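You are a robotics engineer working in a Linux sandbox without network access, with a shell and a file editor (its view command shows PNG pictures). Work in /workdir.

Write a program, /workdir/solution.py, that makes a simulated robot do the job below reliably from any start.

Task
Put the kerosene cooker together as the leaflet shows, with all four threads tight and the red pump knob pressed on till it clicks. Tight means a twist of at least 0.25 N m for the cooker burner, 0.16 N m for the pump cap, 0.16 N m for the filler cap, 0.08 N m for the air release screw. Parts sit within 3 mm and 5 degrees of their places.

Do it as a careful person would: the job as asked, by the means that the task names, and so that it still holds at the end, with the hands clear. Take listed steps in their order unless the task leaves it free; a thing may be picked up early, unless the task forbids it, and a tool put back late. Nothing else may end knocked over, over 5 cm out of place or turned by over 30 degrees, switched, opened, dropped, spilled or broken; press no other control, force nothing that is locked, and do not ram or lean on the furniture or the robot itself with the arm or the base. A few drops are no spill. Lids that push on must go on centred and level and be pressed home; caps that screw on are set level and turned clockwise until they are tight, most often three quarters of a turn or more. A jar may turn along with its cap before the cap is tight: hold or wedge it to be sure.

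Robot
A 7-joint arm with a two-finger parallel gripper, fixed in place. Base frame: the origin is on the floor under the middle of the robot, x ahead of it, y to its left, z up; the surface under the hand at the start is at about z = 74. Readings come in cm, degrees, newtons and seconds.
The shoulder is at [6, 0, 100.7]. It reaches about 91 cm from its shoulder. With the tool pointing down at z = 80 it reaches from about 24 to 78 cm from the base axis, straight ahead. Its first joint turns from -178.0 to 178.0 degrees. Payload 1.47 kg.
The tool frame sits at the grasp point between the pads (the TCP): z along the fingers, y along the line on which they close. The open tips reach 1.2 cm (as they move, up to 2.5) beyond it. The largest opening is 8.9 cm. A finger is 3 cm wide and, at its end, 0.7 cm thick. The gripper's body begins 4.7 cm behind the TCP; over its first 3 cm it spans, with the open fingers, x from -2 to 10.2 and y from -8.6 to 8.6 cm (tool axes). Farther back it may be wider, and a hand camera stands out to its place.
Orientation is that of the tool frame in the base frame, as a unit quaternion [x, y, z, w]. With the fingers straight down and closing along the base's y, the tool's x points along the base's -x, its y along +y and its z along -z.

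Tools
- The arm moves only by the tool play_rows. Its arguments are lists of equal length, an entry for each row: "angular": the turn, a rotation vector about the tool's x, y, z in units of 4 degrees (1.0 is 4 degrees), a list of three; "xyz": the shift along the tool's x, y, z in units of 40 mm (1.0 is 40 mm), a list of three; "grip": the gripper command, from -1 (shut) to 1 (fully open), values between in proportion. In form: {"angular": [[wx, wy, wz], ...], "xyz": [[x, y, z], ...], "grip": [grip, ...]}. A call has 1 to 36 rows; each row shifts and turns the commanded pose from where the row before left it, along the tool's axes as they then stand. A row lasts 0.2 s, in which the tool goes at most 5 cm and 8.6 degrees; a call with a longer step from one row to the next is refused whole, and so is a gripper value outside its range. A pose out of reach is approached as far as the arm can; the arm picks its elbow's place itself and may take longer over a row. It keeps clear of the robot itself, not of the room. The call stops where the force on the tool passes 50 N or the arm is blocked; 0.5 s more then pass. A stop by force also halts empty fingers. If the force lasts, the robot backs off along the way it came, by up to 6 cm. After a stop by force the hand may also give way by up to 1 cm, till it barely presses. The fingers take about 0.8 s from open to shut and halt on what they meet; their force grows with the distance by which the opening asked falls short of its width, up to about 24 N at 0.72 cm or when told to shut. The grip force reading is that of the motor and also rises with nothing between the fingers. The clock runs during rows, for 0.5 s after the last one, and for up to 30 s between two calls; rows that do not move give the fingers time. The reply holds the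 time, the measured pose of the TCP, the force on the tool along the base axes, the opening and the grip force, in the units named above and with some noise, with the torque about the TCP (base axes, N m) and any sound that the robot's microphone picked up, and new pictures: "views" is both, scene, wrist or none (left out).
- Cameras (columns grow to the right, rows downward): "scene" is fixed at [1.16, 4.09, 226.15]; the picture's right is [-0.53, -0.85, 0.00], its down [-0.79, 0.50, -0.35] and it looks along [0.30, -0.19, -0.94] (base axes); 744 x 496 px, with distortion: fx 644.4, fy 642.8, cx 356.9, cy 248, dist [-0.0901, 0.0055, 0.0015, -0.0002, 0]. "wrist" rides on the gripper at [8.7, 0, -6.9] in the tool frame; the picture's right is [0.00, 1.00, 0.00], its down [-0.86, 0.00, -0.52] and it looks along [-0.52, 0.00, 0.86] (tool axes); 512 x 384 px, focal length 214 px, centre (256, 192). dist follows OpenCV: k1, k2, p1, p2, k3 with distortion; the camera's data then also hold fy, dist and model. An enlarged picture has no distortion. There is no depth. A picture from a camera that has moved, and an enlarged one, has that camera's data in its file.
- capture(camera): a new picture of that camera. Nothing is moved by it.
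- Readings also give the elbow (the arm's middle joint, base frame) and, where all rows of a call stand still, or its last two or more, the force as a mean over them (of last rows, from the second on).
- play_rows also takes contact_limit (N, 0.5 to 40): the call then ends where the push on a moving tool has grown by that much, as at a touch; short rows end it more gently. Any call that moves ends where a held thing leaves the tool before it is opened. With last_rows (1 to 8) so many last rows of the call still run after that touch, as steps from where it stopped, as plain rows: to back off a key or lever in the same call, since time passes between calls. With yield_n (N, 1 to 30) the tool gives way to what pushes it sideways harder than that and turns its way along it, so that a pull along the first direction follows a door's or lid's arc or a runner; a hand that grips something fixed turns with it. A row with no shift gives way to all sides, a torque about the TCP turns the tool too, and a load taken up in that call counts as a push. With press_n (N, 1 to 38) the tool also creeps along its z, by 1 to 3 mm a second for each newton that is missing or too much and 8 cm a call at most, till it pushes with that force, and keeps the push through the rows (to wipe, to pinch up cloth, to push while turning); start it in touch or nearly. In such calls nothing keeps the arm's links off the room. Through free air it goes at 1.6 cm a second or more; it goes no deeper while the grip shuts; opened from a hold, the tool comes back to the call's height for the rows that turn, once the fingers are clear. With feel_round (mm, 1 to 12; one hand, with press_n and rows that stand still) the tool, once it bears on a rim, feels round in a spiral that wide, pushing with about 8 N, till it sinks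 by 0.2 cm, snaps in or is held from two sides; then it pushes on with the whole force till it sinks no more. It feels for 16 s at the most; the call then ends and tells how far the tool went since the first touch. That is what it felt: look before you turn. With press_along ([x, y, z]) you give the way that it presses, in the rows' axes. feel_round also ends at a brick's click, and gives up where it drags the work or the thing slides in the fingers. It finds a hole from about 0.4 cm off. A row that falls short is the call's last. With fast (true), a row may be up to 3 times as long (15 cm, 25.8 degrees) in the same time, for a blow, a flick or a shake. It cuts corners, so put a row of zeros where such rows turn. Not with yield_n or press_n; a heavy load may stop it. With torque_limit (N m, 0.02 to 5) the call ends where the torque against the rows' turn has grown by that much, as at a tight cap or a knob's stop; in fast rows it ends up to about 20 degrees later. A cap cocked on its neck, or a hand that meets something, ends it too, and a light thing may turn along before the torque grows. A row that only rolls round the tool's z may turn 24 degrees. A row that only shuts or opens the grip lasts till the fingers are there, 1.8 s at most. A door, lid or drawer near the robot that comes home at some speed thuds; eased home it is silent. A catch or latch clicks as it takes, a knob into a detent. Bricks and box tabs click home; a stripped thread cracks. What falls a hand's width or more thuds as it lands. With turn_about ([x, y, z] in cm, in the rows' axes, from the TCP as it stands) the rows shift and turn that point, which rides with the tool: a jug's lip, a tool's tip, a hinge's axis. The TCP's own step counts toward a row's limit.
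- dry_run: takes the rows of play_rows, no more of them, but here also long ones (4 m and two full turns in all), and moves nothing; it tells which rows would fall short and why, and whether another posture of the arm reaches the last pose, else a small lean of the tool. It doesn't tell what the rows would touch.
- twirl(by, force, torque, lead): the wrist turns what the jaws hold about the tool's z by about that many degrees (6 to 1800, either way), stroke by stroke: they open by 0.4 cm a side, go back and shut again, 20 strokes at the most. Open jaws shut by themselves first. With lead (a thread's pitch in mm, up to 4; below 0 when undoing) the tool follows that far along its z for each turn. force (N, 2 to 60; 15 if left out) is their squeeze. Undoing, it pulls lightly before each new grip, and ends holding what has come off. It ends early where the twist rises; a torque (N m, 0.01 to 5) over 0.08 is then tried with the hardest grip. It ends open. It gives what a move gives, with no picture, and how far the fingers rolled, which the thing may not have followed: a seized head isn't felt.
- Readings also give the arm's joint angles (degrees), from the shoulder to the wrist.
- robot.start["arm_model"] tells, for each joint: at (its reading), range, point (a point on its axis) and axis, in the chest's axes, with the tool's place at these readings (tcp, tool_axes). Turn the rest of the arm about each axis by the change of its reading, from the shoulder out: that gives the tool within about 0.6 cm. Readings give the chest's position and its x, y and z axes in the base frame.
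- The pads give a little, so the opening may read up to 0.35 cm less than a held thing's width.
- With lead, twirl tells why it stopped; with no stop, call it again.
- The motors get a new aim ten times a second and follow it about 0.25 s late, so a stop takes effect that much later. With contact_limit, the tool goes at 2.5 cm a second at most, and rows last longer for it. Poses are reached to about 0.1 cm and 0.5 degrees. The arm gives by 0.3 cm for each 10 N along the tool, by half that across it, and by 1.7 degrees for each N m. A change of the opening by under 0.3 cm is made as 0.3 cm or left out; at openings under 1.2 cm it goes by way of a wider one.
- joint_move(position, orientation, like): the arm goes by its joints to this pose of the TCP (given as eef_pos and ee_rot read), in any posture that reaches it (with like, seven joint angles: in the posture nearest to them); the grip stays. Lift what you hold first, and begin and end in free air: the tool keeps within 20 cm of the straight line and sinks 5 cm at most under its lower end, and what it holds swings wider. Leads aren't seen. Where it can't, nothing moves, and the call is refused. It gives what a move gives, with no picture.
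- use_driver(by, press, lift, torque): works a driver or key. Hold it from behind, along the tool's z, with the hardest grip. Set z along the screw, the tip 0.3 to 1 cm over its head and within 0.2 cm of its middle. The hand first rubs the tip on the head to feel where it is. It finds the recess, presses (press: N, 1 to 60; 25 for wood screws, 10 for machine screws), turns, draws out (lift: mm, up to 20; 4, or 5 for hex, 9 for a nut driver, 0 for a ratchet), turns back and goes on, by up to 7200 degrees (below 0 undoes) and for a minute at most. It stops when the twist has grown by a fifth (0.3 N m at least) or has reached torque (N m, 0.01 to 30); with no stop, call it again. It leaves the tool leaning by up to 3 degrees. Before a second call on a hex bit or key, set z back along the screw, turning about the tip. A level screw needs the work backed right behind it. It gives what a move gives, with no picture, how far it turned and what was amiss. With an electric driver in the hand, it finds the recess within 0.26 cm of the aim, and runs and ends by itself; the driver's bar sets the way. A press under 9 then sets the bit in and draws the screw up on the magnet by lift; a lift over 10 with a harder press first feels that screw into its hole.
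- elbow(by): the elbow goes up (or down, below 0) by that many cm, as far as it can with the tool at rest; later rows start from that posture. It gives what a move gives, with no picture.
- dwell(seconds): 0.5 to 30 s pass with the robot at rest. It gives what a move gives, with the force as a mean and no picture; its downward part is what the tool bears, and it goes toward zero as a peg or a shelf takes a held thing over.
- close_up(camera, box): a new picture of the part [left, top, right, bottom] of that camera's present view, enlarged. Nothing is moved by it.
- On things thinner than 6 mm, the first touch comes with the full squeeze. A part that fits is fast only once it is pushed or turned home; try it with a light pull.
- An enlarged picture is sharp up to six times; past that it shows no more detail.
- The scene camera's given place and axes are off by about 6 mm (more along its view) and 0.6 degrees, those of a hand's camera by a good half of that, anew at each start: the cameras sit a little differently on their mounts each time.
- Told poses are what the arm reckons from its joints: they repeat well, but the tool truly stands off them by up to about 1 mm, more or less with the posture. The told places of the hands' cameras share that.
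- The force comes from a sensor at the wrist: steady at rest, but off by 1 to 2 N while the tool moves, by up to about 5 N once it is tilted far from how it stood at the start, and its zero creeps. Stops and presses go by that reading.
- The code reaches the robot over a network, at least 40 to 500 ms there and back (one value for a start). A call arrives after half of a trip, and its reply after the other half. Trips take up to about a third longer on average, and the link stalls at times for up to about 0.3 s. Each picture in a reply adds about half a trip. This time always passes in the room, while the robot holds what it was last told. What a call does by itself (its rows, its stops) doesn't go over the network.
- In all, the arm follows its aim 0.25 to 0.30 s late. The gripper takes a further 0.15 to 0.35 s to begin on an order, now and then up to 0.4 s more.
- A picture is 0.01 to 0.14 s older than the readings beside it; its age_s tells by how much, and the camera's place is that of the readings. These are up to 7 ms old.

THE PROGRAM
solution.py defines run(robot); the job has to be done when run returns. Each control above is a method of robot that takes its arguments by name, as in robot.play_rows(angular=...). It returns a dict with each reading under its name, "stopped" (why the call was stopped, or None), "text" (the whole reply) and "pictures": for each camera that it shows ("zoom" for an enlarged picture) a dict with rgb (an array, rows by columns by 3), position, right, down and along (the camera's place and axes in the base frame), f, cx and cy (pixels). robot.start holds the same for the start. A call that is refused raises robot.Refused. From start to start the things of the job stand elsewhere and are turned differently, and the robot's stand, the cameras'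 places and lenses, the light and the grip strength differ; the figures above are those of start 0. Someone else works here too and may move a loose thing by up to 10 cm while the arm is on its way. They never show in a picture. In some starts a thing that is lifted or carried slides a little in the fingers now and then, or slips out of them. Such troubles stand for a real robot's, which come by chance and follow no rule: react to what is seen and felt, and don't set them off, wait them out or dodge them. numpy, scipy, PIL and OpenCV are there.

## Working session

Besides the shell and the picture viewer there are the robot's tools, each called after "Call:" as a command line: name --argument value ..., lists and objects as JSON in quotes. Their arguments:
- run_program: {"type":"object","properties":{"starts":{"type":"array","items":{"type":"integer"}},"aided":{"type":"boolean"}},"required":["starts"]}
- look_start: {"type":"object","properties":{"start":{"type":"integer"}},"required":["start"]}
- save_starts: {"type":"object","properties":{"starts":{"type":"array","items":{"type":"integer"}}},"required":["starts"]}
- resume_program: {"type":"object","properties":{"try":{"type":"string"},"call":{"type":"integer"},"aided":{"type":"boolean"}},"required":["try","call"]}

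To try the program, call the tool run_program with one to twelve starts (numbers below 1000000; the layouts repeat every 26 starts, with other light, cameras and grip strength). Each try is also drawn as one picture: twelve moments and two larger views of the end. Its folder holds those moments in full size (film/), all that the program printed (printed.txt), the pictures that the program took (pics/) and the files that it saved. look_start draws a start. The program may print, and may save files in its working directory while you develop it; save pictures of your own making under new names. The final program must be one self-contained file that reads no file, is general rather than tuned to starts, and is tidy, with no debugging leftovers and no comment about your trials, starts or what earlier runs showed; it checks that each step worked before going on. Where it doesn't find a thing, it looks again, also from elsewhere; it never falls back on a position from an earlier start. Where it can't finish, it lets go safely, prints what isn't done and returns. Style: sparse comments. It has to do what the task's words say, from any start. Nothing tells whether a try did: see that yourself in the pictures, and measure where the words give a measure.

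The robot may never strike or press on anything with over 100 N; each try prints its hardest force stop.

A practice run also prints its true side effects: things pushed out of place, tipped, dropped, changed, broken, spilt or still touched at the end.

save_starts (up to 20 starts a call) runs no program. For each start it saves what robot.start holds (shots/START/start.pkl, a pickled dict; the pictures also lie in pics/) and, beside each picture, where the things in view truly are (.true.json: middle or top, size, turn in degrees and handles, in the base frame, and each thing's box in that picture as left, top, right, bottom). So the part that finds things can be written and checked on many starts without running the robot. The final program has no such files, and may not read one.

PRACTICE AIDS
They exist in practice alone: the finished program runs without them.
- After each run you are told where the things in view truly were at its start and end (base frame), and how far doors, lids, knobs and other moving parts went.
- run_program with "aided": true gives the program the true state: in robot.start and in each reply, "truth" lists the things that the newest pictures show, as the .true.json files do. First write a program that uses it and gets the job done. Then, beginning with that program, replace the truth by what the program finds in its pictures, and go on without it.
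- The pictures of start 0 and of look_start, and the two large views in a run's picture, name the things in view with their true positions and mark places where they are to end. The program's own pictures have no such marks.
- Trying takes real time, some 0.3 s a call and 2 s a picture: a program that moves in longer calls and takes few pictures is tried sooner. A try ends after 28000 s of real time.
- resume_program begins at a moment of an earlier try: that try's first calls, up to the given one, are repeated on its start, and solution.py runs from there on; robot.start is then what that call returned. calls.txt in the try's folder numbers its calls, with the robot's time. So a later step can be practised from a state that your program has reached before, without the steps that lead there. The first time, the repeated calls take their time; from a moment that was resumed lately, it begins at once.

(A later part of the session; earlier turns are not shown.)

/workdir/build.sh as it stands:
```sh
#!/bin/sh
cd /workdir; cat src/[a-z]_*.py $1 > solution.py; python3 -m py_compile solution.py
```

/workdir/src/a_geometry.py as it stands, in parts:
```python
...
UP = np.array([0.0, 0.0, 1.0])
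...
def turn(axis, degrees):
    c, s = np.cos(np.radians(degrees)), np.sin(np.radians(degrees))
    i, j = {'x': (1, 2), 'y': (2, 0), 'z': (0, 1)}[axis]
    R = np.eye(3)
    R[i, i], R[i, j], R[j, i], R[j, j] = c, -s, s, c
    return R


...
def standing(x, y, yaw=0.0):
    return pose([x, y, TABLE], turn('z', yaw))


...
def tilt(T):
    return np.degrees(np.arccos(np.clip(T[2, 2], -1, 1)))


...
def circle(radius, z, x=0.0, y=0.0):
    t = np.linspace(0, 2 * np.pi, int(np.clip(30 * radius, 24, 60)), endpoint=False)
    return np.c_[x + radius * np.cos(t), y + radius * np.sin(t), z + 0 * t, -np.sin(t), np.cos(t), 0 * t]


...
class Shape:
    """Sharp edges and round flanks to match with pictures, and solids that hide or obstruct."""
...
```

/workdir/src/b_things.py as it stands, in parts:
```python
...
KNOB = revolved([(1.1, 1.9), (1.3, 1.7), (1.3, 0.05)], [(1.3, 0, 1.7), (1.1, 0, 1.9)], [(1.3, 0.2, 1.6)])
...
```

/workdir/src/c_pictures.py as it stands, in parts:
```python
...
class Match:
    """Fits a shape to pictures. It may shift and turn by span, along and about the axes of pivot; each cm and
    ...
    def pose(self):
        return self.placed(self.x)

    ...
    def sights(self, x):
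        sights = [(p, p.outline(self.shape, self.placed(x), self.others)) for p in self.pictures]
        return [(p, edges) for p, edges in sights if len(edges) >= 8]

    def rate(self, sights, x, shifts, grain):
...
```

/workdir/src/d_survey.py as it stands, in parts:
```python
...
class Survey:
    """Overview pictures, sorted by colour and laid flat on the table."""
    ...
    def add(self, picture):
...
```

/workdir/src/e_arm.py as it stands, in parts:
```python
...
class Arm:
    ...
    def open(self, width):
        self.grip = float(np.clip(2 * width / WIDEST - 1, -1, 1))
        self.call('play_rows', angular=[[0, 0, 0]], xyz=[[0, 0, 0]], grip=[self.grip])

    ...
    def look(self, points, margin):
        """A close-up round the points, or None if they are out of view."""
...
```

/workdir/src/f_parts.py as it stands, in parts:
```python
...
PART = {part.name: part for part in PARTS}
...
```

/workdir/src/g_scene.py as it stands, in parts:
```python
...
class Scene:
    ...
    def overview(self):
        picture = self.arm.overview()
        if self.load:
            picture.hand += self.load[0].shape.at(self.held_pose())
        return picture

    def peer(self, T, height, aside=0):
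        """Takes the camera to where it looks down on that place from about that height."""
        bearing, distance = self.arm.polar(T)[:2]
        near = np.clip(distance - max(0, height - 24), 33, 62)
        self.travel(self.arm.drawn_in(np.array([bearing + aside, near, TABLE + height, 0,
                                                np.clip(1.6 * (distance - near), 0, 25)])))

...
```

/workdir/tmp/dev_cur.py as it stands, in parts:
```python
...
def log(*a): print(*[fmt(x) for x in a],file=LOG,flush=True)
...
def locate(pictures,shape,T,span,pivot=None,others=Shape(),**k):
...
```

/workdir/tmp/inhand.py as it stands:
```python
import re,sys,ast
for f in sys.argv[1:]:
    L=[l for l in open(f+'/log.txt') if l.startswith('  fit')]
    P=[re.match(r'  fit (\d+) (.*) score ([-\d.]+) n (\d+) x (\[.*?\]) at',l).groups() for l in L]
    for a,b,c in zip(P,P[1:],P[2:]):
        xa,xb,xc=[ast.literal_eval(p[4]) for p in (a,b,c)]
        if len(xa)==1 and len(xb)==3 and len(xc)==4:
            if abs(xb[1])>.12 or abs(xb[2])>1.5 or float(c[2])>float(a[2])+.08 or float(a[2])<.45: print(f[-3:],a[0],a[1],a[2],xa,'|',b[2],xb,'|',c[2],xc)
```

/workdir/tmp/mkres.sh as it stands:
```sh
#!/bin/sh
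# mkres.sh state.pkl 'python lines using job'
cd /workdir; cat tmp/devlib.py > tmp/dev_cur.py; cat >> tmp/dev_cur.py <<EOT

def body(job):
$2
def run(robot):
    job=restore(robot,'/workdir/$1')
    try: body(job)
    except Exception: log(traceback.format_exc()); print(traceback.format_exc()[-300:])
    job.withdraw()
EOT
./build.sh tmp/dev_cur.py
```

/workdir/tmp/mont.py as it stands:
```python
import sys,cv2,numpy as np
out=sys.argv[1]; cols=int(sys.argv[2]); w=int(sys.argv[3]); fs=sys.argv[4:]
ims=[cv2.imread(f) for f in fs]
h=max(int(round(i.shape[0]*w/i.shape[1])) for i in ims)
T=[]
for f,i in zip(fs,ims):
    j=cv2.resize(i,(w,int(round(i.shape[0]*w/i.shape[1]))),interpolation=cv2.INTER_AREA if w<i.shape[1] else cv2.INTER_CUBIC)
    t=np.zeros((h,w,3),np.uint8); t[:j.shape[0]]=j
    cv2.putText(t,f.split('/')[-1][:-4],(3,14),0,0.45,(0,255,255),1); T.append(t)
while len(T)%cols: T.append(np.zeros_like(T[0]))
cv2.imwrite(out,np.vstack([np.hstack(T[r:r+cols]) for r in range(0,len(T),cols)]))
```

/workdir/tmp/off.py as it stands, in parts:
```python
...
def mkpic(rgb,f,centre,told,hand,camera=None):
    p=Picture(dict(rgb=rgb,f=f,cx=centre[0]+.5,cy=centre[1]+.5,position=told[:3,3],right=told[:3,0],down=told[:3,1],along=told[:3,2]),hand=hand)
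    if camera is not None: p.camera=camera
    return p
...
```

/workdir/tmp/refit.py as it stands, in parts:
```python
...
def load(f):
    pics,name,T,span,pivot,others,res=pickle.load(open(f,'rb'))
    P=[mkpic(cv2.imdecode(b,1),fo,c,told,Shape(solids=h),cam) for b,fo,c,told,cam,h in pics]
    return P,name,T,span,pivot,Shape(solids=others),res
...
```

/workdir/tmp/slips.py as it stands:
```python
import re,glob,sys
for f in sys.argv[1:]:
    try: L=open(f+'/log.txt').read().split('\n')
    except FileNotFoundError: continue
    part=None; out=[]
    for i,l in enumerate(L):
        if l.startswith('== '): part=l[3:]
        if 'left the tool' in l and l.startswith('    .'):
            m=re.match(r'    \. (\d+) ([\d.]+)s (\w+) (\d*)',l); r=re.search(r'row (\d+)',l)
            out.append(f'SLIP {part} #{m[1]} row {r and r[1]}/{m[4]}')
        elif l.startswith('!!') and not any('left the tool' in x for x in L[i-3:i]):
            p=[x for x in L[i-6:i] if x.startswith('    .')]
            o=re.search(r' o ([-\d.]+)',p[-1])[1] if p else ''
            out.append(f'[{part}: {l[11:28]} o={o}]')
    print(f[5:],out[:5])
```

```bash
cd /workdir && for a in "020_start120 700" "020_start112 403" "020_start112 596" "019_start111 195"; do set -- $a; echo $a; grep -B4 -A0 "^    \. $2 " runs/$1/log.txt | cut -c1-150 | grep -v dwell; done; grep -h "sunk\|slid" -c runs/033*/log.txt | head -1; python3 tmp/inhand.py runs/033* runs/020_start1{12,13,15,20,22,23} 2>&1 | tail -30
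```

```text
020_start120 700
    . 697 1563.4s rows 9 {'contact_limit': 6} [59.25, 5.7, 76.88] F [0.7, 0.2, -0.5] M [-0.03, 0.09, 0.0] o 4.35 0.0  
    . 698 1565.6s rows 1  [59.25, 5.7, 76.9] F [0.66, 0.41, 0.02] M [-0.08, 0.07, 0.0] o 2.56 25.7  
    . 699 1567.5s rows 5  [59.22, 5.73, 81.84] F [0.8, 0.4, -0.4] M [-0.07, 0.13, 0.0] o 2.56 25.8  
-- viewpoint [45.5, 63.0, 97.2, 4.7, -0.1] 0.3cpu
    . 700 1570.7s rows 22  [59.8, 14.55, 97.22] F [0.7, 0.3, 0.1] M [-0.04, 0.11, -0.01] o 0.0 18.9 ['q', 12, 17, 4, 95, -2, 69, 5] ['heard: thud', 's
020_start112 403
    . 400 856.0s rows 9 {'contact_limit': 6} [48.54, -45.47, 77.01] F [0.1, 0.3, 0.3] M [-0.05, 0.03, -0.03] o 2.08 0.0  
    . 401 857.7s rows 1  [48.56, -45.46, 77.06] F [0.07, 0.51, 0.42] M [-0.11, -0.13, 0.09] o 0.6 27.7  
    . 402 859.6s rows 5  [48.56, -45.37, 82.05] F [0.1, 0.4, -3.3] M [-0.04, 0.19, -0.04] o 0.6 28.0  
-- viewpoint [2.1, 38.1, 99.5, -0.4, -0.3] 0.9cpu
    . 403 863.9s rows 27  [51.35, -36.54, 99.55] F [-0.3, 1.3, 0.5] M [-0.16, 0.0, -0.02] o 0.0 22.7 ['q', -22, 23, -21, 84, 8, 75, -34] ['heard: thud
020_start112 596
    . 593 1281.5s rows 9 {'contact_limit': 6} [30.99, -40.0, 76.68] F [-0.1, 0.6, 0.2] M [-0.09, -0.01, -0.01] o 4.8 0.1  
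    . 594 1283.4s rows 1  [30.97, -40.04, 76.67] F [-0.02, 0.48, 0.25] M [-0.08, 0.03, -0.02] o 3.19 27.7  
    . 595 1285.2s rows 5  [30.97, -39.96, 81.66] F [0.0, 0.2, -0.1] M [-0.03, -0.01, -0.01] o 3.19 27.1  
-- viewpoint [-20.2, 45.9, 93.5, 7.0, -0.1] 0.1cpu
    . 596 1289.2s rows 16  [48.47, -17.87, 93.47] F [-0.1, 1.0, 0.3] M [-0.12, -0.02, -0.01] o 2.11 0.0 ['q', -10, 0, -12, 122, 0, 57, -6] ['stopped i
019_start111 195
    . 192 325.4s rows 10 {'contact_limit': 6} [11.84, 55.12, 78.03] F [0.9, 0.5, 0.2] M [-0.06, 0.13, 0.0] o 5.36 0.1  
    . 193 327.1s rows 1  [11.87, 55.14, 78.04] F [0.93, 0.31, 1.84] M [-0.15, 0.1, 0.0] o 3.76 28.2  
    . 194 328.8s rows 5  [11.88, 55.11, 82.99] F [0.7, 0.4, 0.1] M [-0.05, 0.1, 0.0] o 3.44 1.7  
-- viewpoint [39.9, 62.9, 96.0, 1.9, 0.3] 0.5cpu
    . 195 330.0s rows 24  [11.82, 55.2, 83.93] F [0.1, 1.0, 0.9] M [-0.15, 0.01, 0.01] o 0.0 20.1 ['q', 67, 26, 19, 107, -11, 49, 1] ['stopped in row 
0
128 95 filler cap 0.52 [0.02] | 0.62 [0.03, 0.04, -0.37] | 0.61 [-0.09, 0.03, -0.04, 0.44]
128 118 pump cap 0.52 [0.0] | 0.6 [0.0, -0.0, 2.85] | 0.6 [0.01, 0.0, 0.01, 2.77]
129 10 burner 0.56 [-0.06] | 0.65 [-0.06, -0.03, -0.14] | 0.65 [-0.01, -0.06, -0.04, -0.02]
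130 24 outer cap 0.6 [0.08] | 0.69 [0.08, -0.04, -1.46] | 0.77 [0.02, 0.08, -0.01, -0.44]
130 50 leg 1 0.58 [0.0] | 0.67 [0.01, 0.02, -0.08] | 0.69 [-0.03, 0.01, 0.0, -0.18]
130 64 leg 1 0.47 [-0.02] | 0.58 [-0.0, 0.02, -0.33] | 0.56 [0.01, 0.0, 0.03, -0.23]
130 79 air screw 0.66 [0.03] | 0.59 [0.03, 0.04, -2.65] | 0.52 [0.13, 0.01, 0.18, -3.22]
130 91 air screw 0.53 [-0.02] | 0.53 [-0.02, 0.04, -1.68] | 0.47 [-0.15, -0.03, -0.12, -2.53]
130 105 plunger 0.49 [0.04] | 0.63 [0.03, -0.03, -0.81] | 0.59 [0.08, 0.03, 0.05, -0.43]
140 67 leg 1 0.44 [0.03] | 0.48 [0.02, 0.02, 0.11] | 0.46 [-0.07, 0.02, -0.06, -0.15]
112 14 burner 0.15 [-0.15] | 0.59 [-0.04, -0.3, -0.11] | 0.58 [-0.02, -0.04, -0.32, 0.21]
112 66 leg 1 0.37 [0.03] | 0.5 [0.0, 0.04, 0.12] | 0.5 [-0.01, 0.01, 0.04, 0.09]
112 75 pan support 0.33 [-0.05] | 0.6 [-0.02, -0.04, 2.98] | 0.59 [-0.0, -0.02, -0.04, 2.98]
113 78 air screw 0.35 [-0.03] | 0.46 [-0.01, 0.08, 1.0] | 0.44 [0.09, -0.01, 0.18, 0.1]
113 85 air screw 0.41 [-0.03] | 0.6 [0.0, -0.12, 0.86] | 0.46 [-0.14, 0.01, -0.26, -3.15]
113 99 plunger 0.47 [0.03] | 0.61 [0.03, -0.01, -1.09] | 0.59 [0.04, 0.03, 0.03, -0.84]
115 45 leg 1 0.38 [-0.0] | 0.57 [0.0, 0.06, -0.06] | 0.57 [-0.02, 0.0, 0.04, -0.12]
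115 102 plunger 0.45 [-0.06] | 0.61 [-0.06, -0.01, -1.13] | 0.6 [-0.02, -0.06, -0.03, -1.24]
120 66 pan support 0.27 [0.0] | 0.55 [0.01, -0.09, 4.76] | 0.54 [0.01, 0.01, -0.08, 4.8]
120 97 plunger 0.55 [0.01] | 0.68 [0.0, -0.04, -1.18] | 0.68 [0.05, 0.0, 0.01, -0.89]
120 104 pump cap 0.62 [0.09] | 0.63 [0.1, -0.07, 1.68] | 0.64 [0.01, 0.1, -0.04, 1.13]
120 114 knob 0.08 [0.02] | 0.51 [-0.03, 0.39, -0.52] | 0.56 [-0.15, -0.01, 0.26, 0.09]
122 45 leg 1 0.4 [-0.09] | 0.42 [-0.06, 0.04, 0.28] | 0.42 [-0.1, -0.1, -0.05, 0.12]
122 59 leg 1 0.41 [-0.05] | 0.43 [-0.06, 0.02, -0.16] | 0.42 [-0.07, -0.06, -0.08, -0.33]
122 88 air screw 0.67 [-0.09] | 0.61 [-0.1, -0.01, -1.89] | 0.56 [-0.12, -0.09, -0.12, -2.04]
122 114 pump cap 0.56 [-0.13] | 0.57 [-0.13, 0.01, 1.58] | 0.57 [0.02, -0.13, 0.03, 1.42]
123 49 leg 1 0.38 [-0.04] | 0.53 [-0.03, -0.04, 0.29] | 0.52 [0.0, -0.03, -0.02, 0.82]
123 56 leg 1 0.54 [0.0] | 0.67 [0.0, -0.04, 0.18] | 0.66 [-0.04, 0.01, -0.08, 0.02]
123 63 leg 1 0.4 [-0.06] | 0.57 [-0.06, -0.06, -0.02] | 0.55 [0.04, -0.06, -0.03, 0.13]
123 94 filler cap 0.44 [-0.05] | 0.62 [-0.02, -0.05, 0.24] | 0.59 [-0.06, -0.02, -0.1, 0.73]
```

```bash
cd /workdir; python3 tmp/mont.py tmp/m.png 3 512 runs/034_start19/drop_leg1.png runs/034_start8/drop_leg2.png runs/034_start26/drop_leg3.png runs/034_start3/drop_leg3.png runs/034_start19/drop_leg4.png runs/034_start8/drop_leg4.png runs/034_start4/drop_spiritcup.png runs/034_start1/drop_plunger.png runs/034_start3/drop_outercap.png; grep -h "saved dropped" runs/034_start{1,3,8,19}/log.txt | tr '\n' ';' | sed 's/## saved dropped //g'
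```

```text
leg 1 91;leg 2 108;leg 3 125;leg 4 142;spirit cup 159;burner 176;inner cap 194;outer cap 211;wind ring 229;filler cap 248;plunger 265;pump cap 284;knob 305;leg 1 91;leg 2 111;leg 3 132;leg 4 152;spirit cup 172;burner 190;inner cap 207;outer cap 224;wind ring 242;filler cap 263;plunger 280;pump cap 300;knob 317;leg 1 90;leg 2 111;leg 3 129;leg 4 146;spirit cup 167;burner 184;inner cap 201;outer cap 220;wind ring 241;filler cap 262;plunger 286;pump cap 309;knob 326;leg 1 92;leg 2 115;leg 4 146;spirit cup 170;burner 190;inner cap 209;outer cap 226;wind ring 247;filler cap 265;plunger 284;pump cap 303;knob 320;
```

View /workdir/tmp/m.png

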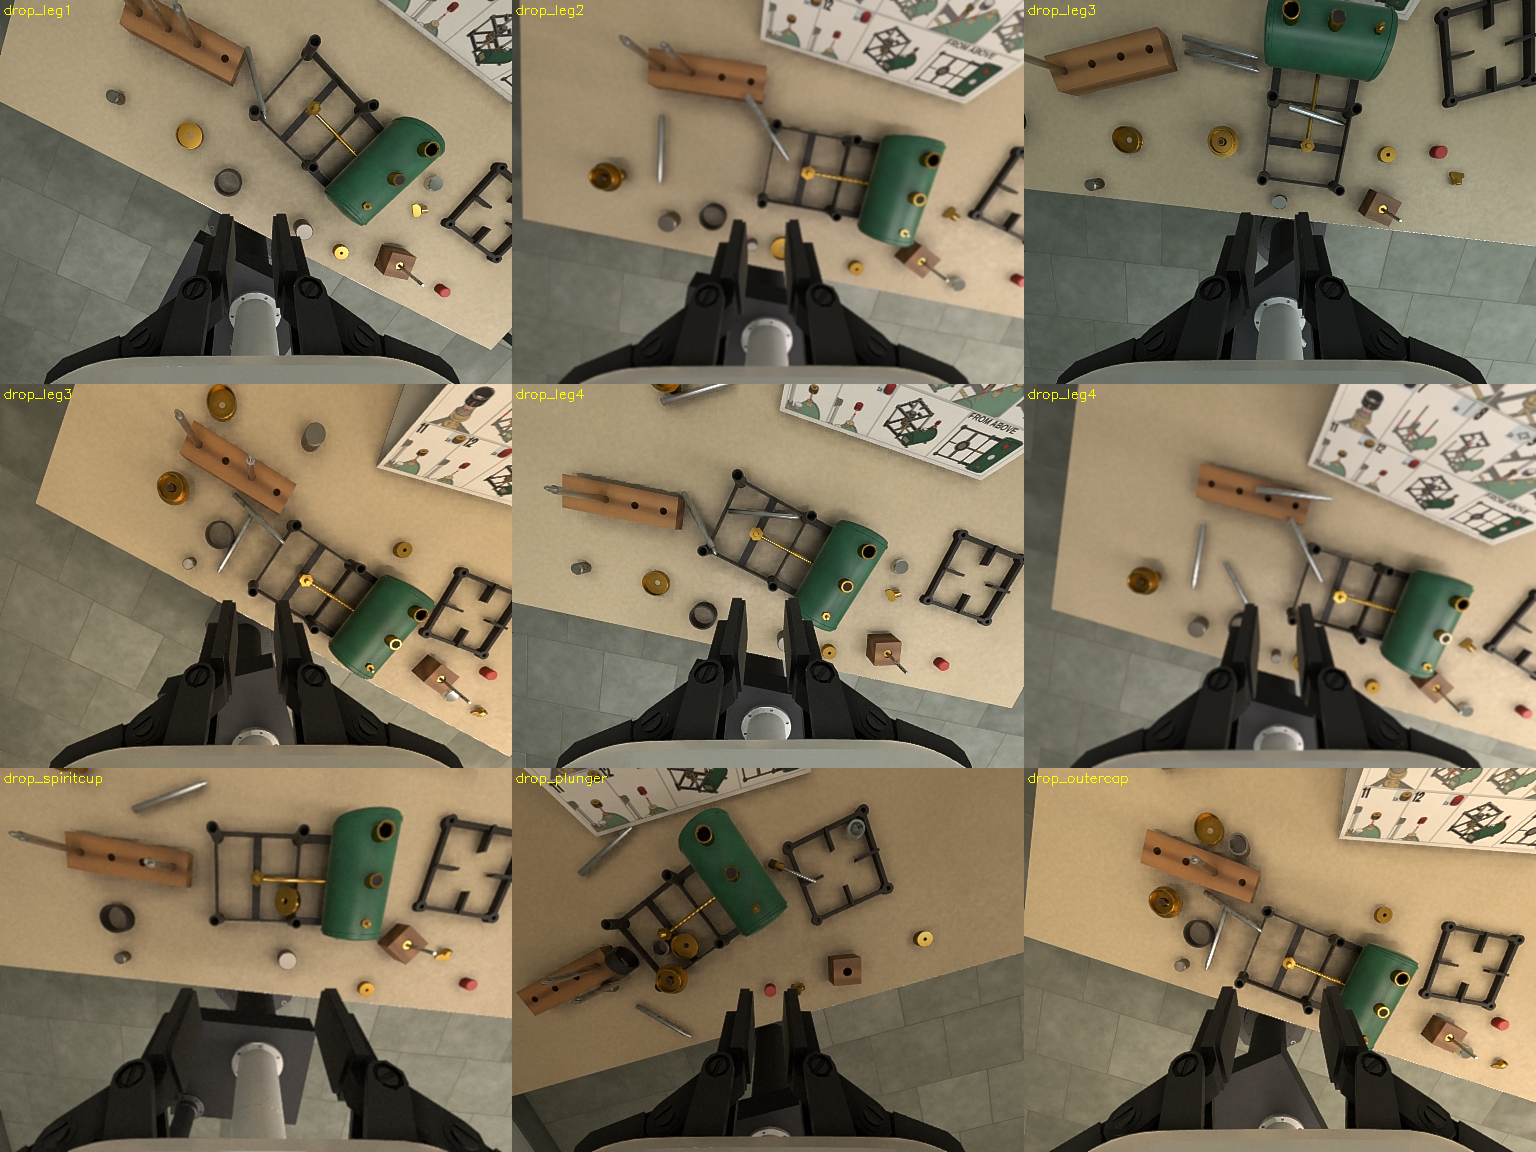

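```bash
cd /workdir && cat > tmp/body_look.txt <<'E'
    for name in NAMES:
        T=job.where[name]; P=[]
        for aside in (-8,8):
            job.peer(T,20,aside); p=job.arm.look(T[:3,3]+PART[name].height/2*UP,PART[name].radius+1.2)
            if p: P.append((cv2.imencode('.png',p.rgb)[1],p.f,p.centre,p.told,p.camera,p.hand.solids)); cv2.imwrite(f'u_{name.replace(" ","")}_{aside}.png',p.rgb[:,:,::-1])
        pickle.dump((P,T),open(f'u_{name.replace(" ","")}.pkl','wb'))
E
tmp/mkres.sh runs/034_start19/s0320.pkl "$(sed "s/NAMES/['filler cap','pump cap','inner cap']/" tmp/body_look.txt)"; sed -n 1,25p tmp/t18.py
```

```text
exec(open('/workdir/tmp/off.py').read())
def loadf(f):
    pics,name,T,span,pivot,oth,res=pickle.load(open(f,'rb'))
    return [mkpic(cv2.imdecode(b,1),fo,c,told,Shape(solids=h),cam) for b,fo,c,told,cam,h in pics],T,span,pivot,Shape(solids=oth),res
if __name__=='__main__':
  ims=[]
  for n in (75,76,77,82):
    P,T,span,pivot,oth,res=loadf(f'runs/030_start8/f{n:03d}.pkl')
    mid=pose(apply(res,[0,0,7.05]))
    for flip in (0,180):
        T=mid@pose(R=turn('z',flip))@inverse(mid)@res
        m=locate(P,LEG,T,[1,1,0,0,0,5],pivot=mid,others=oth)
        print(n,flip,round(m.score,2),m.count,np.round(apply(m.pose,[0,0,7.05]),2),round(heading(m.pose[:3,0]),1))
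        ims+=[draw(p.rgb[:,:,::-1].copy(),p,LEG,m.pose,oth) for p in P[:1]]
  cv2.imwrite('tmp/m.png',cv2.resize(np.vstack([np.hstack(ims[:4]),np.hstack(ims[4:8])]),None,fx=.8,fy=.8,interpolation=cv2.INTER_AREA))
```

Call:
resume_program --try "034_start19" --call 320 --aided true

```text
start 19: the program ran to its end; ended at 616 s after 25 calls; force stops 0; side effects: none; picture: runs/035_start19/film.png
truly, at the start (base frame, cm): kerosene cooker body middle [50.7, 6.5, 80.1], turned -104.0 degrees; spirit cup middle [37.0, 31.8, 74.7], turned 80.0 degrees; inner burner cap middle [36.8, 47.2, 75.2], turned 78.0 degrees; outer burner cap middle [30.8, 1.5, 75.6], turned -27.0 degrees; wind ring middle [32.4, 20.5, 75.3], turned -98.0 degrees; cooker leg middle [51.6, 47.0, 81.6], turned -88.0 degrees; cooker leg middle [51.8, 41.8, 81.6], turned -88.0 degrees; cooker leg middle [52.1, 36.4, 81.6], turned -88.0 degrees; cooker leg middle [52.3, 31.1, 81.6], turned -88.0 degrees; pan support middle [53.9, -34.8, 75.0], turned -6.0 degrees; pump plunger middle [34.1, -20.5, 79.5], turned -74.0 degrees; cooker burner middle [74.2, 33.8, 76.9], turned 32.0 degrees; pump cap middle [30.1, -9.2, 74.7], turned -132.0 degrees; pump knob middle [33.2, -36.1, 75.0], turned -66.0 degrees; filler cap middle [52.8, -18.0, 74.8], turned -8.0 degrees; air release screw middle [46.7, -19.1, 74.7], turned -137.0 degrees
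truly, at the end (base frame, cm): kerosene cooker body middle [50.7, 6.5, 80.1], turned -104.0 degrees; spirit cup middle [43.1, 26.5, 74.7], turned 67.0 degrees; inner burner cap middle [40.2, 37.9, 75.2], turned 158.0 degrees; outer burner cap middle [48.0, 9.0, 75.6], turned 24.0 degrees; wind ring middle [34.1, 20.6, 75.3], turned -103.0 degrees; cooker leg middle [56.3, 12.8, 75.8], turned -175.0 degrees; cooker leg middle [51.8, 41.7, 81.6], turned -77.0 degrees; cooker leg middle [74.2, 29.1, 74.6], turned 28.0 degrees; cooker leg middle [51.7, 24.5, 76.4], turned 110.0 degrees; pan support middle [53.9, -34.8, 75.0], turned -6.0 degrees; pump plunger middle [29.6, -21.8, 77.4], turned -80.0 degrees; cooker burner middle [74.3, 33.7, 76.9], turned 29.0 degrees; pump cap middle [45.9, -13.7, 74.7], turned 114.0 degrees; pump knob middle [45.4, -23.7, 75.0], turned -44.0 degrees; filler cap middle [40.3, -8.4, 74.8], turned -83.0 degrees; air release screw middle [46.6, -19.2, 74.7], turned -138.0 degrees
```

```bash
cd /workdir && tmp/mkres.sh runs/034_start8/s0326.pkl "$(sed "s/NAMES/['outer cap','inner cap','spirit cup']/" tmp/body_look.txt)"
```

```text
(no output)
```

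Call:
resume_program --try "034_start8" --call 326 --aided true

```text
start 8: the program ran to its end; ended at 729 s after 24 calls; force stops 0; side effects: none; picture: runs/036_start8/film.png
truly, at the start (base frame, cm): kerosene cooker body middle [49.2, -5.4, 80.1], turned -88.0 degrees; spirit cup middle [30.8, 1.8, 74.7], turned -61.0 degrees; inner burner cap middle [30.5, 8.7, 75.2], turned 21.0 degrees; outer burner cap middle [32.1, 27.2, 75.6], turned -93.0 degrees; wind ring middle [35.2, 18.2, 75.3], turned 23.0 degrees; cooker leg middle [61.5, 31.3, 81.6], turned -86.0 degrees; cooker leg middle [61.9, 26.0, 81.6], turned -86.0 degrees; cooker leg middle [62.3, 20.7, 81.6], turned -86.0 degrees; cooker leg middle [62.7, 15.4, 81.6], turned -86.0 degrees; pan support middle [53.3, -46.4, 75.0], turned 168.0 degrees; pump plunger middle [35.7, -27.5, 79.5], turned -113.0 degrees; cooker burner middle [39.7, 39.2, 76.9], turned 145.0 degrees; pump cap middle [29.8, -15.7, 74.7], turned -118.0 degrees; pump knob middle [35.0, -53.9, 75.0], turned -22.0 degrees; filler cap middle [31.0, -40.0, 74.8], turned 4.0 degrees; air release screw middle [46.6, -32.5, 74.7], turned 151.0 degrees
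truly, at the end (base frame, cm): kerosene cooker body middle [49.2, -5.4, 80.1], turned -88.0 degrees; spirit cup middle [39.0, 1.8, 76.1], turned -61.0 degrees; inner burner cap middle [28.3, 1.0, 75.2], turned -86.0 degrees; outer burner cap middle [33.7, 30.4, 75.6], turned 85.0 degrees; wind ring middle [41.5, 13.3, 75.3], turned -1.0 degrees; cooker leg middle [64.5, 16.2, 78.2], turned -168.0 degrees; cooker leg middle [42.4, 21.1, 74.6], turned 136.0 degrees; cooker leg middle [55.3, 10.4, 77.6], turned -36.0 degrees; cooker leg middle [46.7, 31.3, 74.6], turned 95.0 degrees; pan support middle [53.3, -46.4, 75.0], turned 168.0 degrees; pump plunger middle [49.3, -29.6, 74.8], turned -115.0 degrees; cooker burner middle [36.2, 9.5, 76.2], turned 135.0 degrees; pump cap middle [33.0, -16.8, 74.7], turned 153.0 degrees; pump knob middle [44.5, -43.7, 75.0], turned -79.0 degrees; filler cap middle [33.2, -38.3, 74.8], turned 9.0 degrees; air release screw middle [46.6, -32.5, 74.7], turned 151.0 degrees
```

```bash
cd /workdir && tmp/mkres.sh runs/034_start4/s0315.pkl "$(sed "s/NAMES/['knob','spirit cup','wind ring']/" tmp/body_look.txt)"
```

```text
(no output)
```

Call:
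resume_program --try "034_start4" --call 315 --aided true

```text
start 4: the program ran to its end; ended at 644 s after 22 calls; force stops 0; side effects: ps outer on the floor; ps leg2 on the floor; picture: runs/037_start4/film.png
truly, at the start (base frame, cm): kerosene cooker body middle [49.1, -1.7, 80.1], turned -85.0 degrees; spirit cup middle [51.7, 44.7, 74.7], turned 56.0 degrees; inner burner cap middle [30.2, 31.3, 75.2], turned -7.0 degrees; outer burner cap middle [33.8, -3.0, 75.6], turned -61.0 degrees; wind ring middle [38.3, 31.7, 75.3], turned -106.0 degrees; cooker leg middle [49.4, 36.1, 81.6], turned -92.0 degrees; cooker leg middle [49.2, 30.8, 81.6], turned -92.0 degrees; cooker leg middle [49.0, 25.4, 81.6], turned -92.0 degrees; cooker leg middle [48.8, 20.1, 81.6], turned -92.0 degrees; pan support middle [54.6, -35.5, 75.0], turned 178.0 degrees; pump plunger middle [39.8, -25.6, 79.5], turned -123.0 degrees; cooker burner middle [63.7, 37.2, 76.9], turned 97.0 degrees; pump cap middle [28.8, -21.5, 74.7], turned 158.0 degrees; pump knob middle [32.5, -43.6, 75.0], turned -6.0 degrees; filler cap middle [40.1, -55.8, 74.8], turned 152.0 degrees; air release screw middle [38.3, -36.2, 74.7], turned -90.0 degrees
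truly, at the end (base frame, cm): kerosene cooker body middle [49.1, -1.7, 80.1], turned -85.0 degrees; spirit cup middle [45.3, -1.2, 76.4], turned -87.0 degrees; inner burner cap middle [40.2, 20.9, 75.2], turned 67.0 degrees; wind ring middle [44.5, 8.8, 76.8], turned 175.0 degrees; cooker leg middle [49.5, 36.1, 81.6], turned -95.0 degrees; cooker leg middle [11.8, 46.0, 0.6], turned -155.0 degrees; cooker leg middle [60.6, 21.8, 74.6], turned -156.0 degrees; cooker leg middle [48.5, 19.8, 81.7], turned -101.0 degrees; pan support middle [54.6, -35.6, 75.0], turned 178.0 degrees; pump plunger middle [61.6, -24.4, 74.8], turned -127.0 degrees; cooker burner middle [51.4, 10.3, 76.3], turned 112.0 degrees; pump cap middle [55.2, -26.0, 74.7], turned 155.0 degrees; pump knob middle [49.5, -21.4, 75.5], turned -5.0 degrees; filler cap middle [49.9, -18.4, 74.8], turned -168.0 degrees; air release screw middle [38.3, -36.2, 74.7], turned -90.0 degrees; wooden leg holder middle [49.1, 28.1, 75.8], turned -92.0 degrees
```

```bash
cd /workdir && python3 tmp/mont.py tmp/m.png 4 384 runs/035_start19/u_fillercap_*.png runs/035_start19/u_pumpcap_*.png runs/036_start8/u_outercap_*.png runs/036_start8/u_innercap_*.png runs/037_start4/u_knob_*.png runs/037_start4/u_spiritcup_*.png
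```

```text
(no output)
```

View /workdir/tmp/m.png

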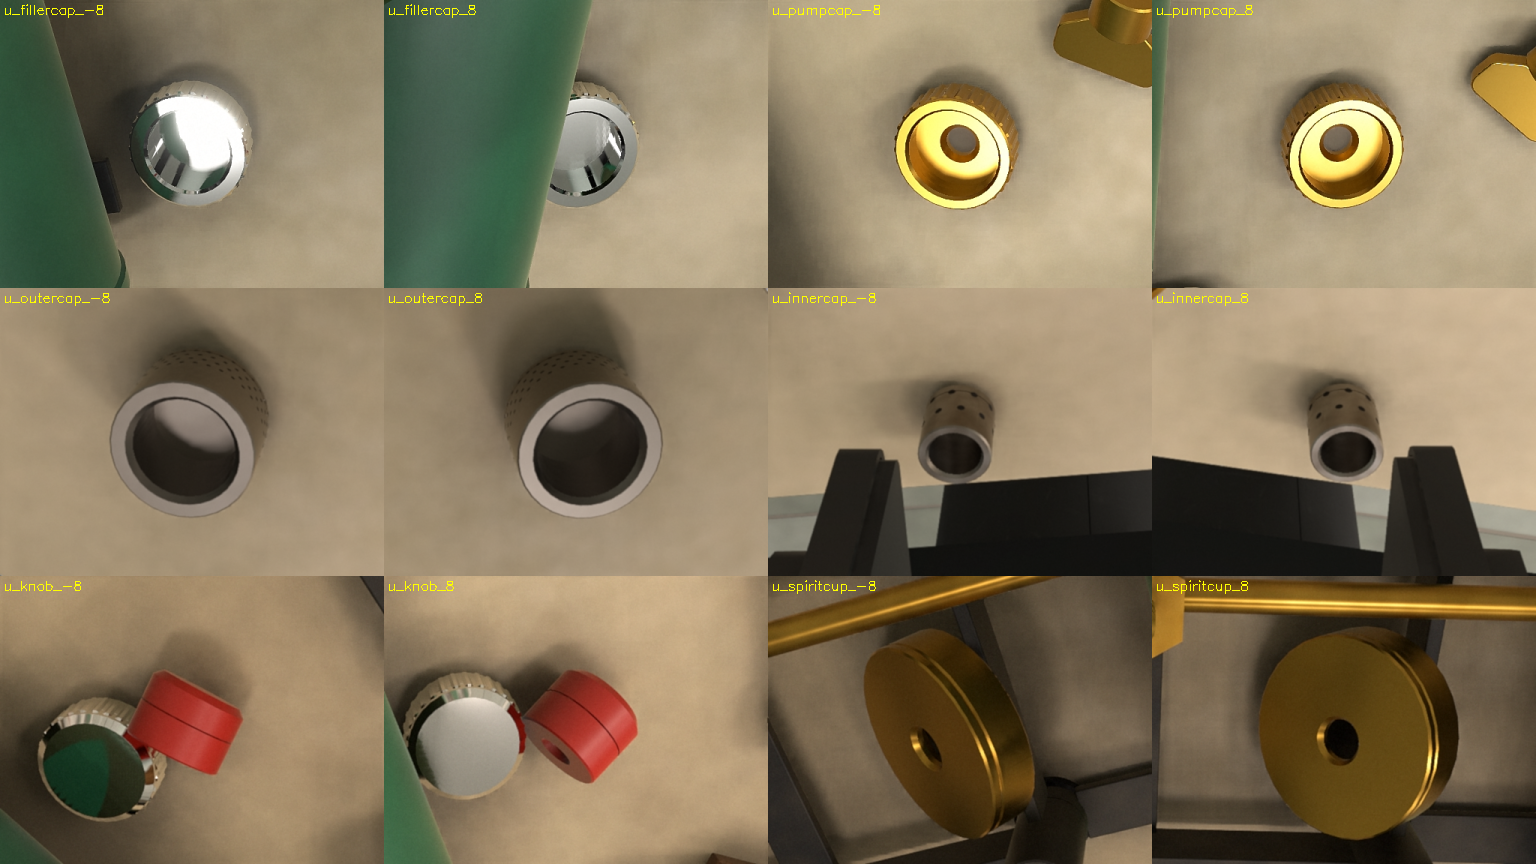

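```bash
cd /workdir && ./build.sh && cat > tmp/t20.py <<'E'
exec(open('/workdir/tmp/off.py').read())
def loadu(f):
    pics,T=pickle.load(open(f,'rb'))
    return [mkpic(cv2.imdecode(b,1),fo,c,told,Shape(solids=h),cam) for b,fo,c,told,cam,h in pics],T
if __name__=='__main__':
  for f,R,h in (('035_start19/u_fillercap',1.56,1.6),('035_start19/u_pumpcap',1.56,1.45),('036_start8/u_outercap',1.9,3.17),('036_start8/u_innercap',1.2,2.5)):
    P,T=loadu(f'runs/{f}.pkl')
    m=locate(P,Shape([circle(R,h)]),T,[.4,.4,0,0,0,0]); T=m.pose
    out=[]
    for r in np.arange(0.3,R+.15,0.02):
        mm=Match(P,Shape([circle(r,h)]),T,[0]*6); out.append((r,mm.rate(mm.sights(mm.x),mm.x,np.zeros((1,3)),0.02)[0]))
    o=np.array(out); pk=[(round(o[i,0],2),round(o[i,1],2)) for i in range(1,len(o)-1) if o[i,1]>=o[i-1,1] and o[i,1]>o[i+1,1] and o[i,1]>.3]
    print(f,round(m.score,2),np.round(m.x[:2],2),[(float(a),float(b)) for a,b in pk])
  for f,S,Tt,h in (('037_start4/u_spiritcup',Shape([circle(2.69,0)]),135,2.4),('037_start4/u_knob',Shape([circle(1.3,0),circle(1.3,1.7),circle(1.1,1.9)],KNOB.solids),110,1.5)):
    P,T=loadu(f'runs/{f}.pkl'); mid=pose(T[:3,3]+h*UP)
    m=max((locate(P,S,mid@pose(R=turn('z',a)@turn('x',Tt))@pose([0,0,-0.8]),[.4,.4,.4,8,8,15],pivot=mid) for a in range(0,360,30)),key=lambda m:m.score); T=m.pose
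    out=[]
    for r in np.arange(0.2,2.8,0.02):
        mm=Match(P,Shape([circle(r,0)]),T,[0]*6); out.append((r,mm.rate(mm.sights(mm.x),mm.x,np.zeros((1,3)),0.02)[0]))
    o=np.array(out); pk=[(round(o[i,0],2),round(o[i,1],2)) for i in range(1,len(o)-1) if o[i,1]>=o[i-1,1] and o[i,1]>o[i+1,1] and o[i,1]>.2]
    print(f,round(m.score,2),round(tilt(T)),[(float(a),float(b)) for a,b in pk])
E
time python3 tmp/t20.py
```

```text
035_start19/u_fillercap 0.45 [0.04 0.01] [(1.22, 0.43), (1.56, 0.45)]
035_start19/u_pumpcap 0.67 [-0.09  0.11] [(1.22, 0.52), (1.32, 0.7), (1.56, 0.67), (1.62, 0.46)]
036_start8/u_outercap 0.63 [ 0.06 -0.06] [(1.48, 0.74), (1.88, 0.71)]
036_start8/u_innercap 0.69 [ 0.1  -0.05] [(0.86, 0.64), (0.92, 0.66), (1.2, 0.69)]
037_start4/u_spiritcup 0.73 135 [(0.38, 0.21), (0.5, 0.23), (0.58, 0.2), (0.7, 0.26), (2.68, 0.73)]
037_start4/u_knob 0.54 109 [(0.48, 0.35), (0.54, 0.33), (1.24, 0.44)]
real	0m15.163s
user	0m15.279s
sys	0m0.056s
```

```bash
cd /workdir
cat > tmp/body_sv.txt <<'E'
    arm=job.arm
    for k,(x,y) in enumerate(SPOTS):
        T=standing(x,y); P=[]
        for h,aside in ((36,-12),(36,12),(24,0)):
            job.peer(T,h,aside); p=job.overview()
            P.append((cv2.imencode('.jpg',p.rgb,[cv2.IMWRITE_JPEG_QUALITY,98])[1],p.f,p.centre,p.told,p.camera,p.hand.solids))
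        tr=arm.robot.capture(camera='wrist')['truth']
        pickle.dump((P,job.tint,dict(job.where),tr),open(f'sv{k}.pkl','wb'))
E
tmp/mkres.sh runs/034_start19/s0320.pkl "$(sed "s/SPOTS/[(52,20),(33,-22)]/" tmp/body_sv.txt)"
```

```text
(no output)
```

Call:
resume_program --try "034_start19" --call 320 --aided true

```text
start 19: the program ran to its end; ended at 624 s after 57 calls; force stops 0; side effects: none; picture: runs/038_start19/film.png
truly, at the start (base frame, cm): kerosene cooker body middle [50.7, 6.5, 80.1], turned -104.0 degrees; spirit cup middle [37.0, 31.8, 74.7], turned 80.0 degrees; inner burner cap middle [36.8, 47.2, 75.2], turned 78.0 degrees; outer burner cap middle [30.8, 1.5, 75.6], turned -27.0 degrees; wind ring middle [32.4, 20.5, 75.3], turned -98.0 degrees; cooker leg middle [51.6, 47.0, 81.6], turned -88.0 degrees; cooker leg middle [51.8, 41.8, 81.6], turned -88.0 degrees; cooker leg middle [52.1, 36.4, 81.6], turned -88.0 degrees; cooker leg middle [52.3, 31.1, 81.6], turned -88.0 degrees; pan support middle [53.9, -34.8, 75.0], turned -6.0 degrees; pump plunger middle [34.1, -20.5, 79.5], turned -74.0 degrees; cooker burner middle [74.2, 33.8, 76.9], turned 32.0 degrees; pump cap middle [30.1, -9.2, 74.7], turned -132.0 degrees; pump knob middle [33.2, -36.1, 75.0], turned -66.0 degrees; filler cap middle [52.8, -18.0, 74.8], turned -8.0 degrees; air release screw middle [46.7, -19.1, 74.7], turned -137.0 degrees
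truly, at the end (base frame, cm): kerosene cooker body middle [50.7, 6.5, 80.1], turned -104.0 degrees; spirit cup middle [43.1, 26.5, 74.7], turned 67.0 degrees; inner burner cap middle [40.2, 37.9, 75.2], turned 158.0 degrees; outer burner cap middle [48.0, 9.0, 75.6], turned 24.0 degrees; wind ring middle [34.1, 20.6, 75.3], turned -103.0 degrees; cooker leg middle [56.3, 12.8, 75.8], turned -175.0 degrees; cooker leg middle [51.8, 41.7, 81.6], turned -77.0 degrees; cooker leg middle [74.2, 29.1, 74.6], turned 28.0 degrees; cooker leg middle [51.7, 24.5, 76.4], turned 110.0 degrees; pan support middle [53.9, -34.8, 75.0], turned -6.0 degrees; pump plunger middle [29.6, -21.8, 77.4], turned -80.0 degrees; cooker burner middle [74.3, 33.7, 76.9], turned 29.0 degrees; pump cap middle [45.9, -13.7, 74.7], turned 114.0 degrees; pump knob middle [45.4, -23.7, 75.0], turned -44.0 degrees; filler cap middle [40.3, -8.4, 74.8], turned -83.0 degrees; air release screw middle [46.6, -19.2, 74.7], turned -138.0 degrees
```

```bash
cd /workdir && tmp/mkres.sh runs/034_start8/s0326.pkl "$(sed "s/SPOTS/[(56,14),(47,-26)]/" tmp/body_sv.txt)"
```

```text
(no output)
```

Call:
resume_program --try "034_start8" --call 326 --aided true

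```text
start 8: the program ran to its end; ended at 748 s after 56 calls; force stops 0; side effects: none; picture: runs/039_start8/film.png
truly, at the start (base frame, cm): kerosene cooker body middle [49.2, -5.4, 80.1], turned -88.0 degrees; spirit cup middle [30.8, 1.8, 74.7], turned -61.0 degrees; inner burner cap middle [30.5, 8.7, 75.2], turned 21.0 degrees; outer burner cap middle [32.1, 27.2, 75.6], turned -93.0 degrees; wind ring middle [35.2, 18.2, 75.3], turned 23.0 degrees; cooker leg middle [61.5, 31.3, 81.6], turned -86.0 degrees; cooker leg middle [61.9, 26.0, 81.6], turned -86.0 degrees; cooker leg middle [62.3, 20.7, 81.6], turned -86.0 degrees; cooker leg middle [62.7, 15.4, 81.6], turned -86.0 degrees; pan support middle [53.3, -46.4, 75.0], turned 168.0 degrees; pump plunger middle [35.7, -27.5, 79.5], turned -113.0 degrees; cooker burner middle [39.7, 39.2, 76.9], turned 145.0 degrees; pump cap middle [29.8, -15.7, 74.7], turned -118.0 degrees; pump knob middle [35.0, -53.9, 75.0], turned -22.0 degrees; filler cap middle [31.0, -40.0, 74.8], turned 4.0 degrees; air release screw middle [46.6, -32.5, 74.7], turned 151.0 degrees
truly, at the end (base frame, cm): kerosene cooker body middle [49.2, -5.4, 80.1], turned -88.0 degrees; spirit cup middle [39.0, 1.8, 76.1], turned -61.0 degrees; inner burner cap middle [28.3, 1.0, 75.2], turned -86.0 degrees; outer burner cap middle [33.7, 30.4, 75.6], turned 85.0 degrees; wind ring middle [41.5, 13.3, 75.3], turned -1.0 degrees; cooker leg middle [64.5, 16.2, 78.2], turned -168.0 degrees; cooker leg middle [42.4, 21.1, 74.6], turned 136.0 degrees; cooker leg middle [55.3, 10.4, 77.6], turned -36.0 degrees; cooker leg middle [46.7, 31.3, 74.6], turned 95.0 degrees; pan support middle [53.3, -46.4,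 75.0], turned 168.0 degrees; pump plunger middle [49.3, -29.6, 74.8], turned -115.0 degrees; cooker burner middle [36.2, 9.5, 76.2], turned 135.0 degrees; pump cap middle [33.0, -16.8, 74.7], turned 153.0 degrees; pump knob middle [44.5, -43.7, 75.0], turned -79.0 degrees; filler cap middle [33.2, -38.3, 74.8], turned 9.0 degrees; air release screw middle [46.6, -32.5, 74.7], turned 151.0 degrees
```

```bash
cd /workdir && tmp/mkres.sh runs/034_start26/s0320.pkl "$(sed "s/SPOTS/[(42,-30)]/" tmp/body_sv.txt)"
```

```text
(no output)
```

Call:
resume_program --try "034_start26" --call 320 --aided true

```text
start 26: the program ran to its end; ended at 674 s after 29 calls; force stops 0; side effects: none; picture: runs/040_start26/film.png
truly, at the start (base frame, cm): kerosene cooker body middle [40.1, -34.7, 80.1], turned -46.0 degrees; spirit cup middle [58.6, -2.3, 74.7], turned 133.0 degrees; inner burner cap middle [56.5, 9.6, 75.2], turned 145.0 degrees; outer burner cap middle [88.5, -1.8, 75.6], turned 103.0 degrees; wind ring middle [76.3, 13.3, 75.3], turned 55.0 degrees; cooker leg middle [72.6, -3.7, 81.6], turned -116.0 degrees; cooker leg middle [70.3, -8.5, 81.6], turned -116.0 degrees; cooker leg middle [67.9, -13.3, 81.6], turned -116.0 degrees; cooker leg middle [65.6, -18.1, 81.6], turned -116.0 degrees; pan support middle [28.5, -66.9, 75.0], turned 156.0 degrees; pump plunger middle [15.8, -34.3, 79.5], turned -151.0 degrees; cooker burner middle [45.8, -17.9, 76.9], turned 29.0 degrees; pump cap middle [23.7, -41.8, 74.7], turned 23.0 degrees; pump knob middle [17.6, -50.4, 75.0], turned -27.0 degrees; filler cap middle [29.4, -18.5, 74.8], turned -126.0 degrees; air release screw middle [10.3, -50.8, 74.7], turned 44.0 degrees
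truly, at the end (base frame, cm): kerosene cooker body middle [40.1, -34.7, 80.1], turned -46.0 degrees; spirit cup middle [48.9, -9.8, 74.7], turned 113.0 degrees; inner burner cap middle [55.2, -3.0, 75.2], turned 132.0 degrees; outer burner cap middle [97.2, -1.9, 75.6], turned 81.0 degrees; wind ring middle [56.3, -22.0, 75.3], turned 18.0 degrees; cooker leg middle [57.7, -14.0, 74.6], turned -54.0 degrees; cooker leg middle [38.1, -34.8, 77.7], turned 65.0 degrees; cooker leg middle [57.5, -26.8, 74.6], turned 128.0 degrees; cooker leg middle [59.4, -28.2, 74.6], turned -52.0 degrees; pan support middle [28.5, -66.9, 75.0], turned 156.0 degrees; pump plunger middle [49.2, -32.0, 75.2], turned 131.0 degrees; cooker burner middle [44.2, -20.5, 76.9], turned 27.0 degrees; pump cap middle [42.8, -39.6, 74.7], turned -153.0 degrees; pump knob middle [22.1, -50.2, 75.0], turned -22.0 degrees; filler cap middle [33.4, -13.1, 74.8], turned -138.0 degrees; air release screw middle [10.3, -50.8, 74.7], turned 44.0 degrees
```

```bash
cd /workdir && ./build.sh && cat > tmp/t21.py <<'E'
exec(open('/workdir/tmp/off.py').read())
def loadsv(f):
    pics,tint,where,tr=pickle.load(open(f,'rb'))
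    s=Survey(tint)
    for b,fo,c,told,cam,h in pics: s.add(mkpic(cv2.imdecode(b,1),fo,c,told,Shape(solids=h),cam))
    return s,where,tr
SV=['runs/038_start19/sv0.pkl','runs/039_start8/sv0.pkl','runs/040_start26/sv0.pkl','runs/038_start19/sv1.pkl','runs/039_start8/sv1.pkl']
if __name__=='__main__':
  rows=[]
  for f in SV[:3]:
    s,where,tr=loadsv(f); p,m=s.views[0]
    r,g,b=np.moveaxis(np.log(cv2.GaussianBlur(p.rgb.astype(np.float32),(0,0),1.3)+3),2,0)
    red,yellow,light=np.moveaxis(np.dstack([r-g,g-b,(r+g)/2])-s.table,2,0)
    v=np.zeros_like(p.rgb); st=m['steel']>0
    v[st&(light<-1.1)]=(255,0,0); v[st&(light>=-1.1)&(light<-.85)]=(255,200,0); v[st&(light>=-.85)&(light<-.6)]=(0,255,0); v[st&(light>=-.6)]=(255,255,255)
    rows.append(np.vstack([p.rgb[100:850,:,::-1],v[100:850]]))
  cv2.imwrite('tmp/m.png',cv2.resize(np.hstack(rows),None,fx=.52,fy=.52,interpolation=cv2.INTER_AREA))
E
python3 tmp/t21.py
```

```text
(no output)
```

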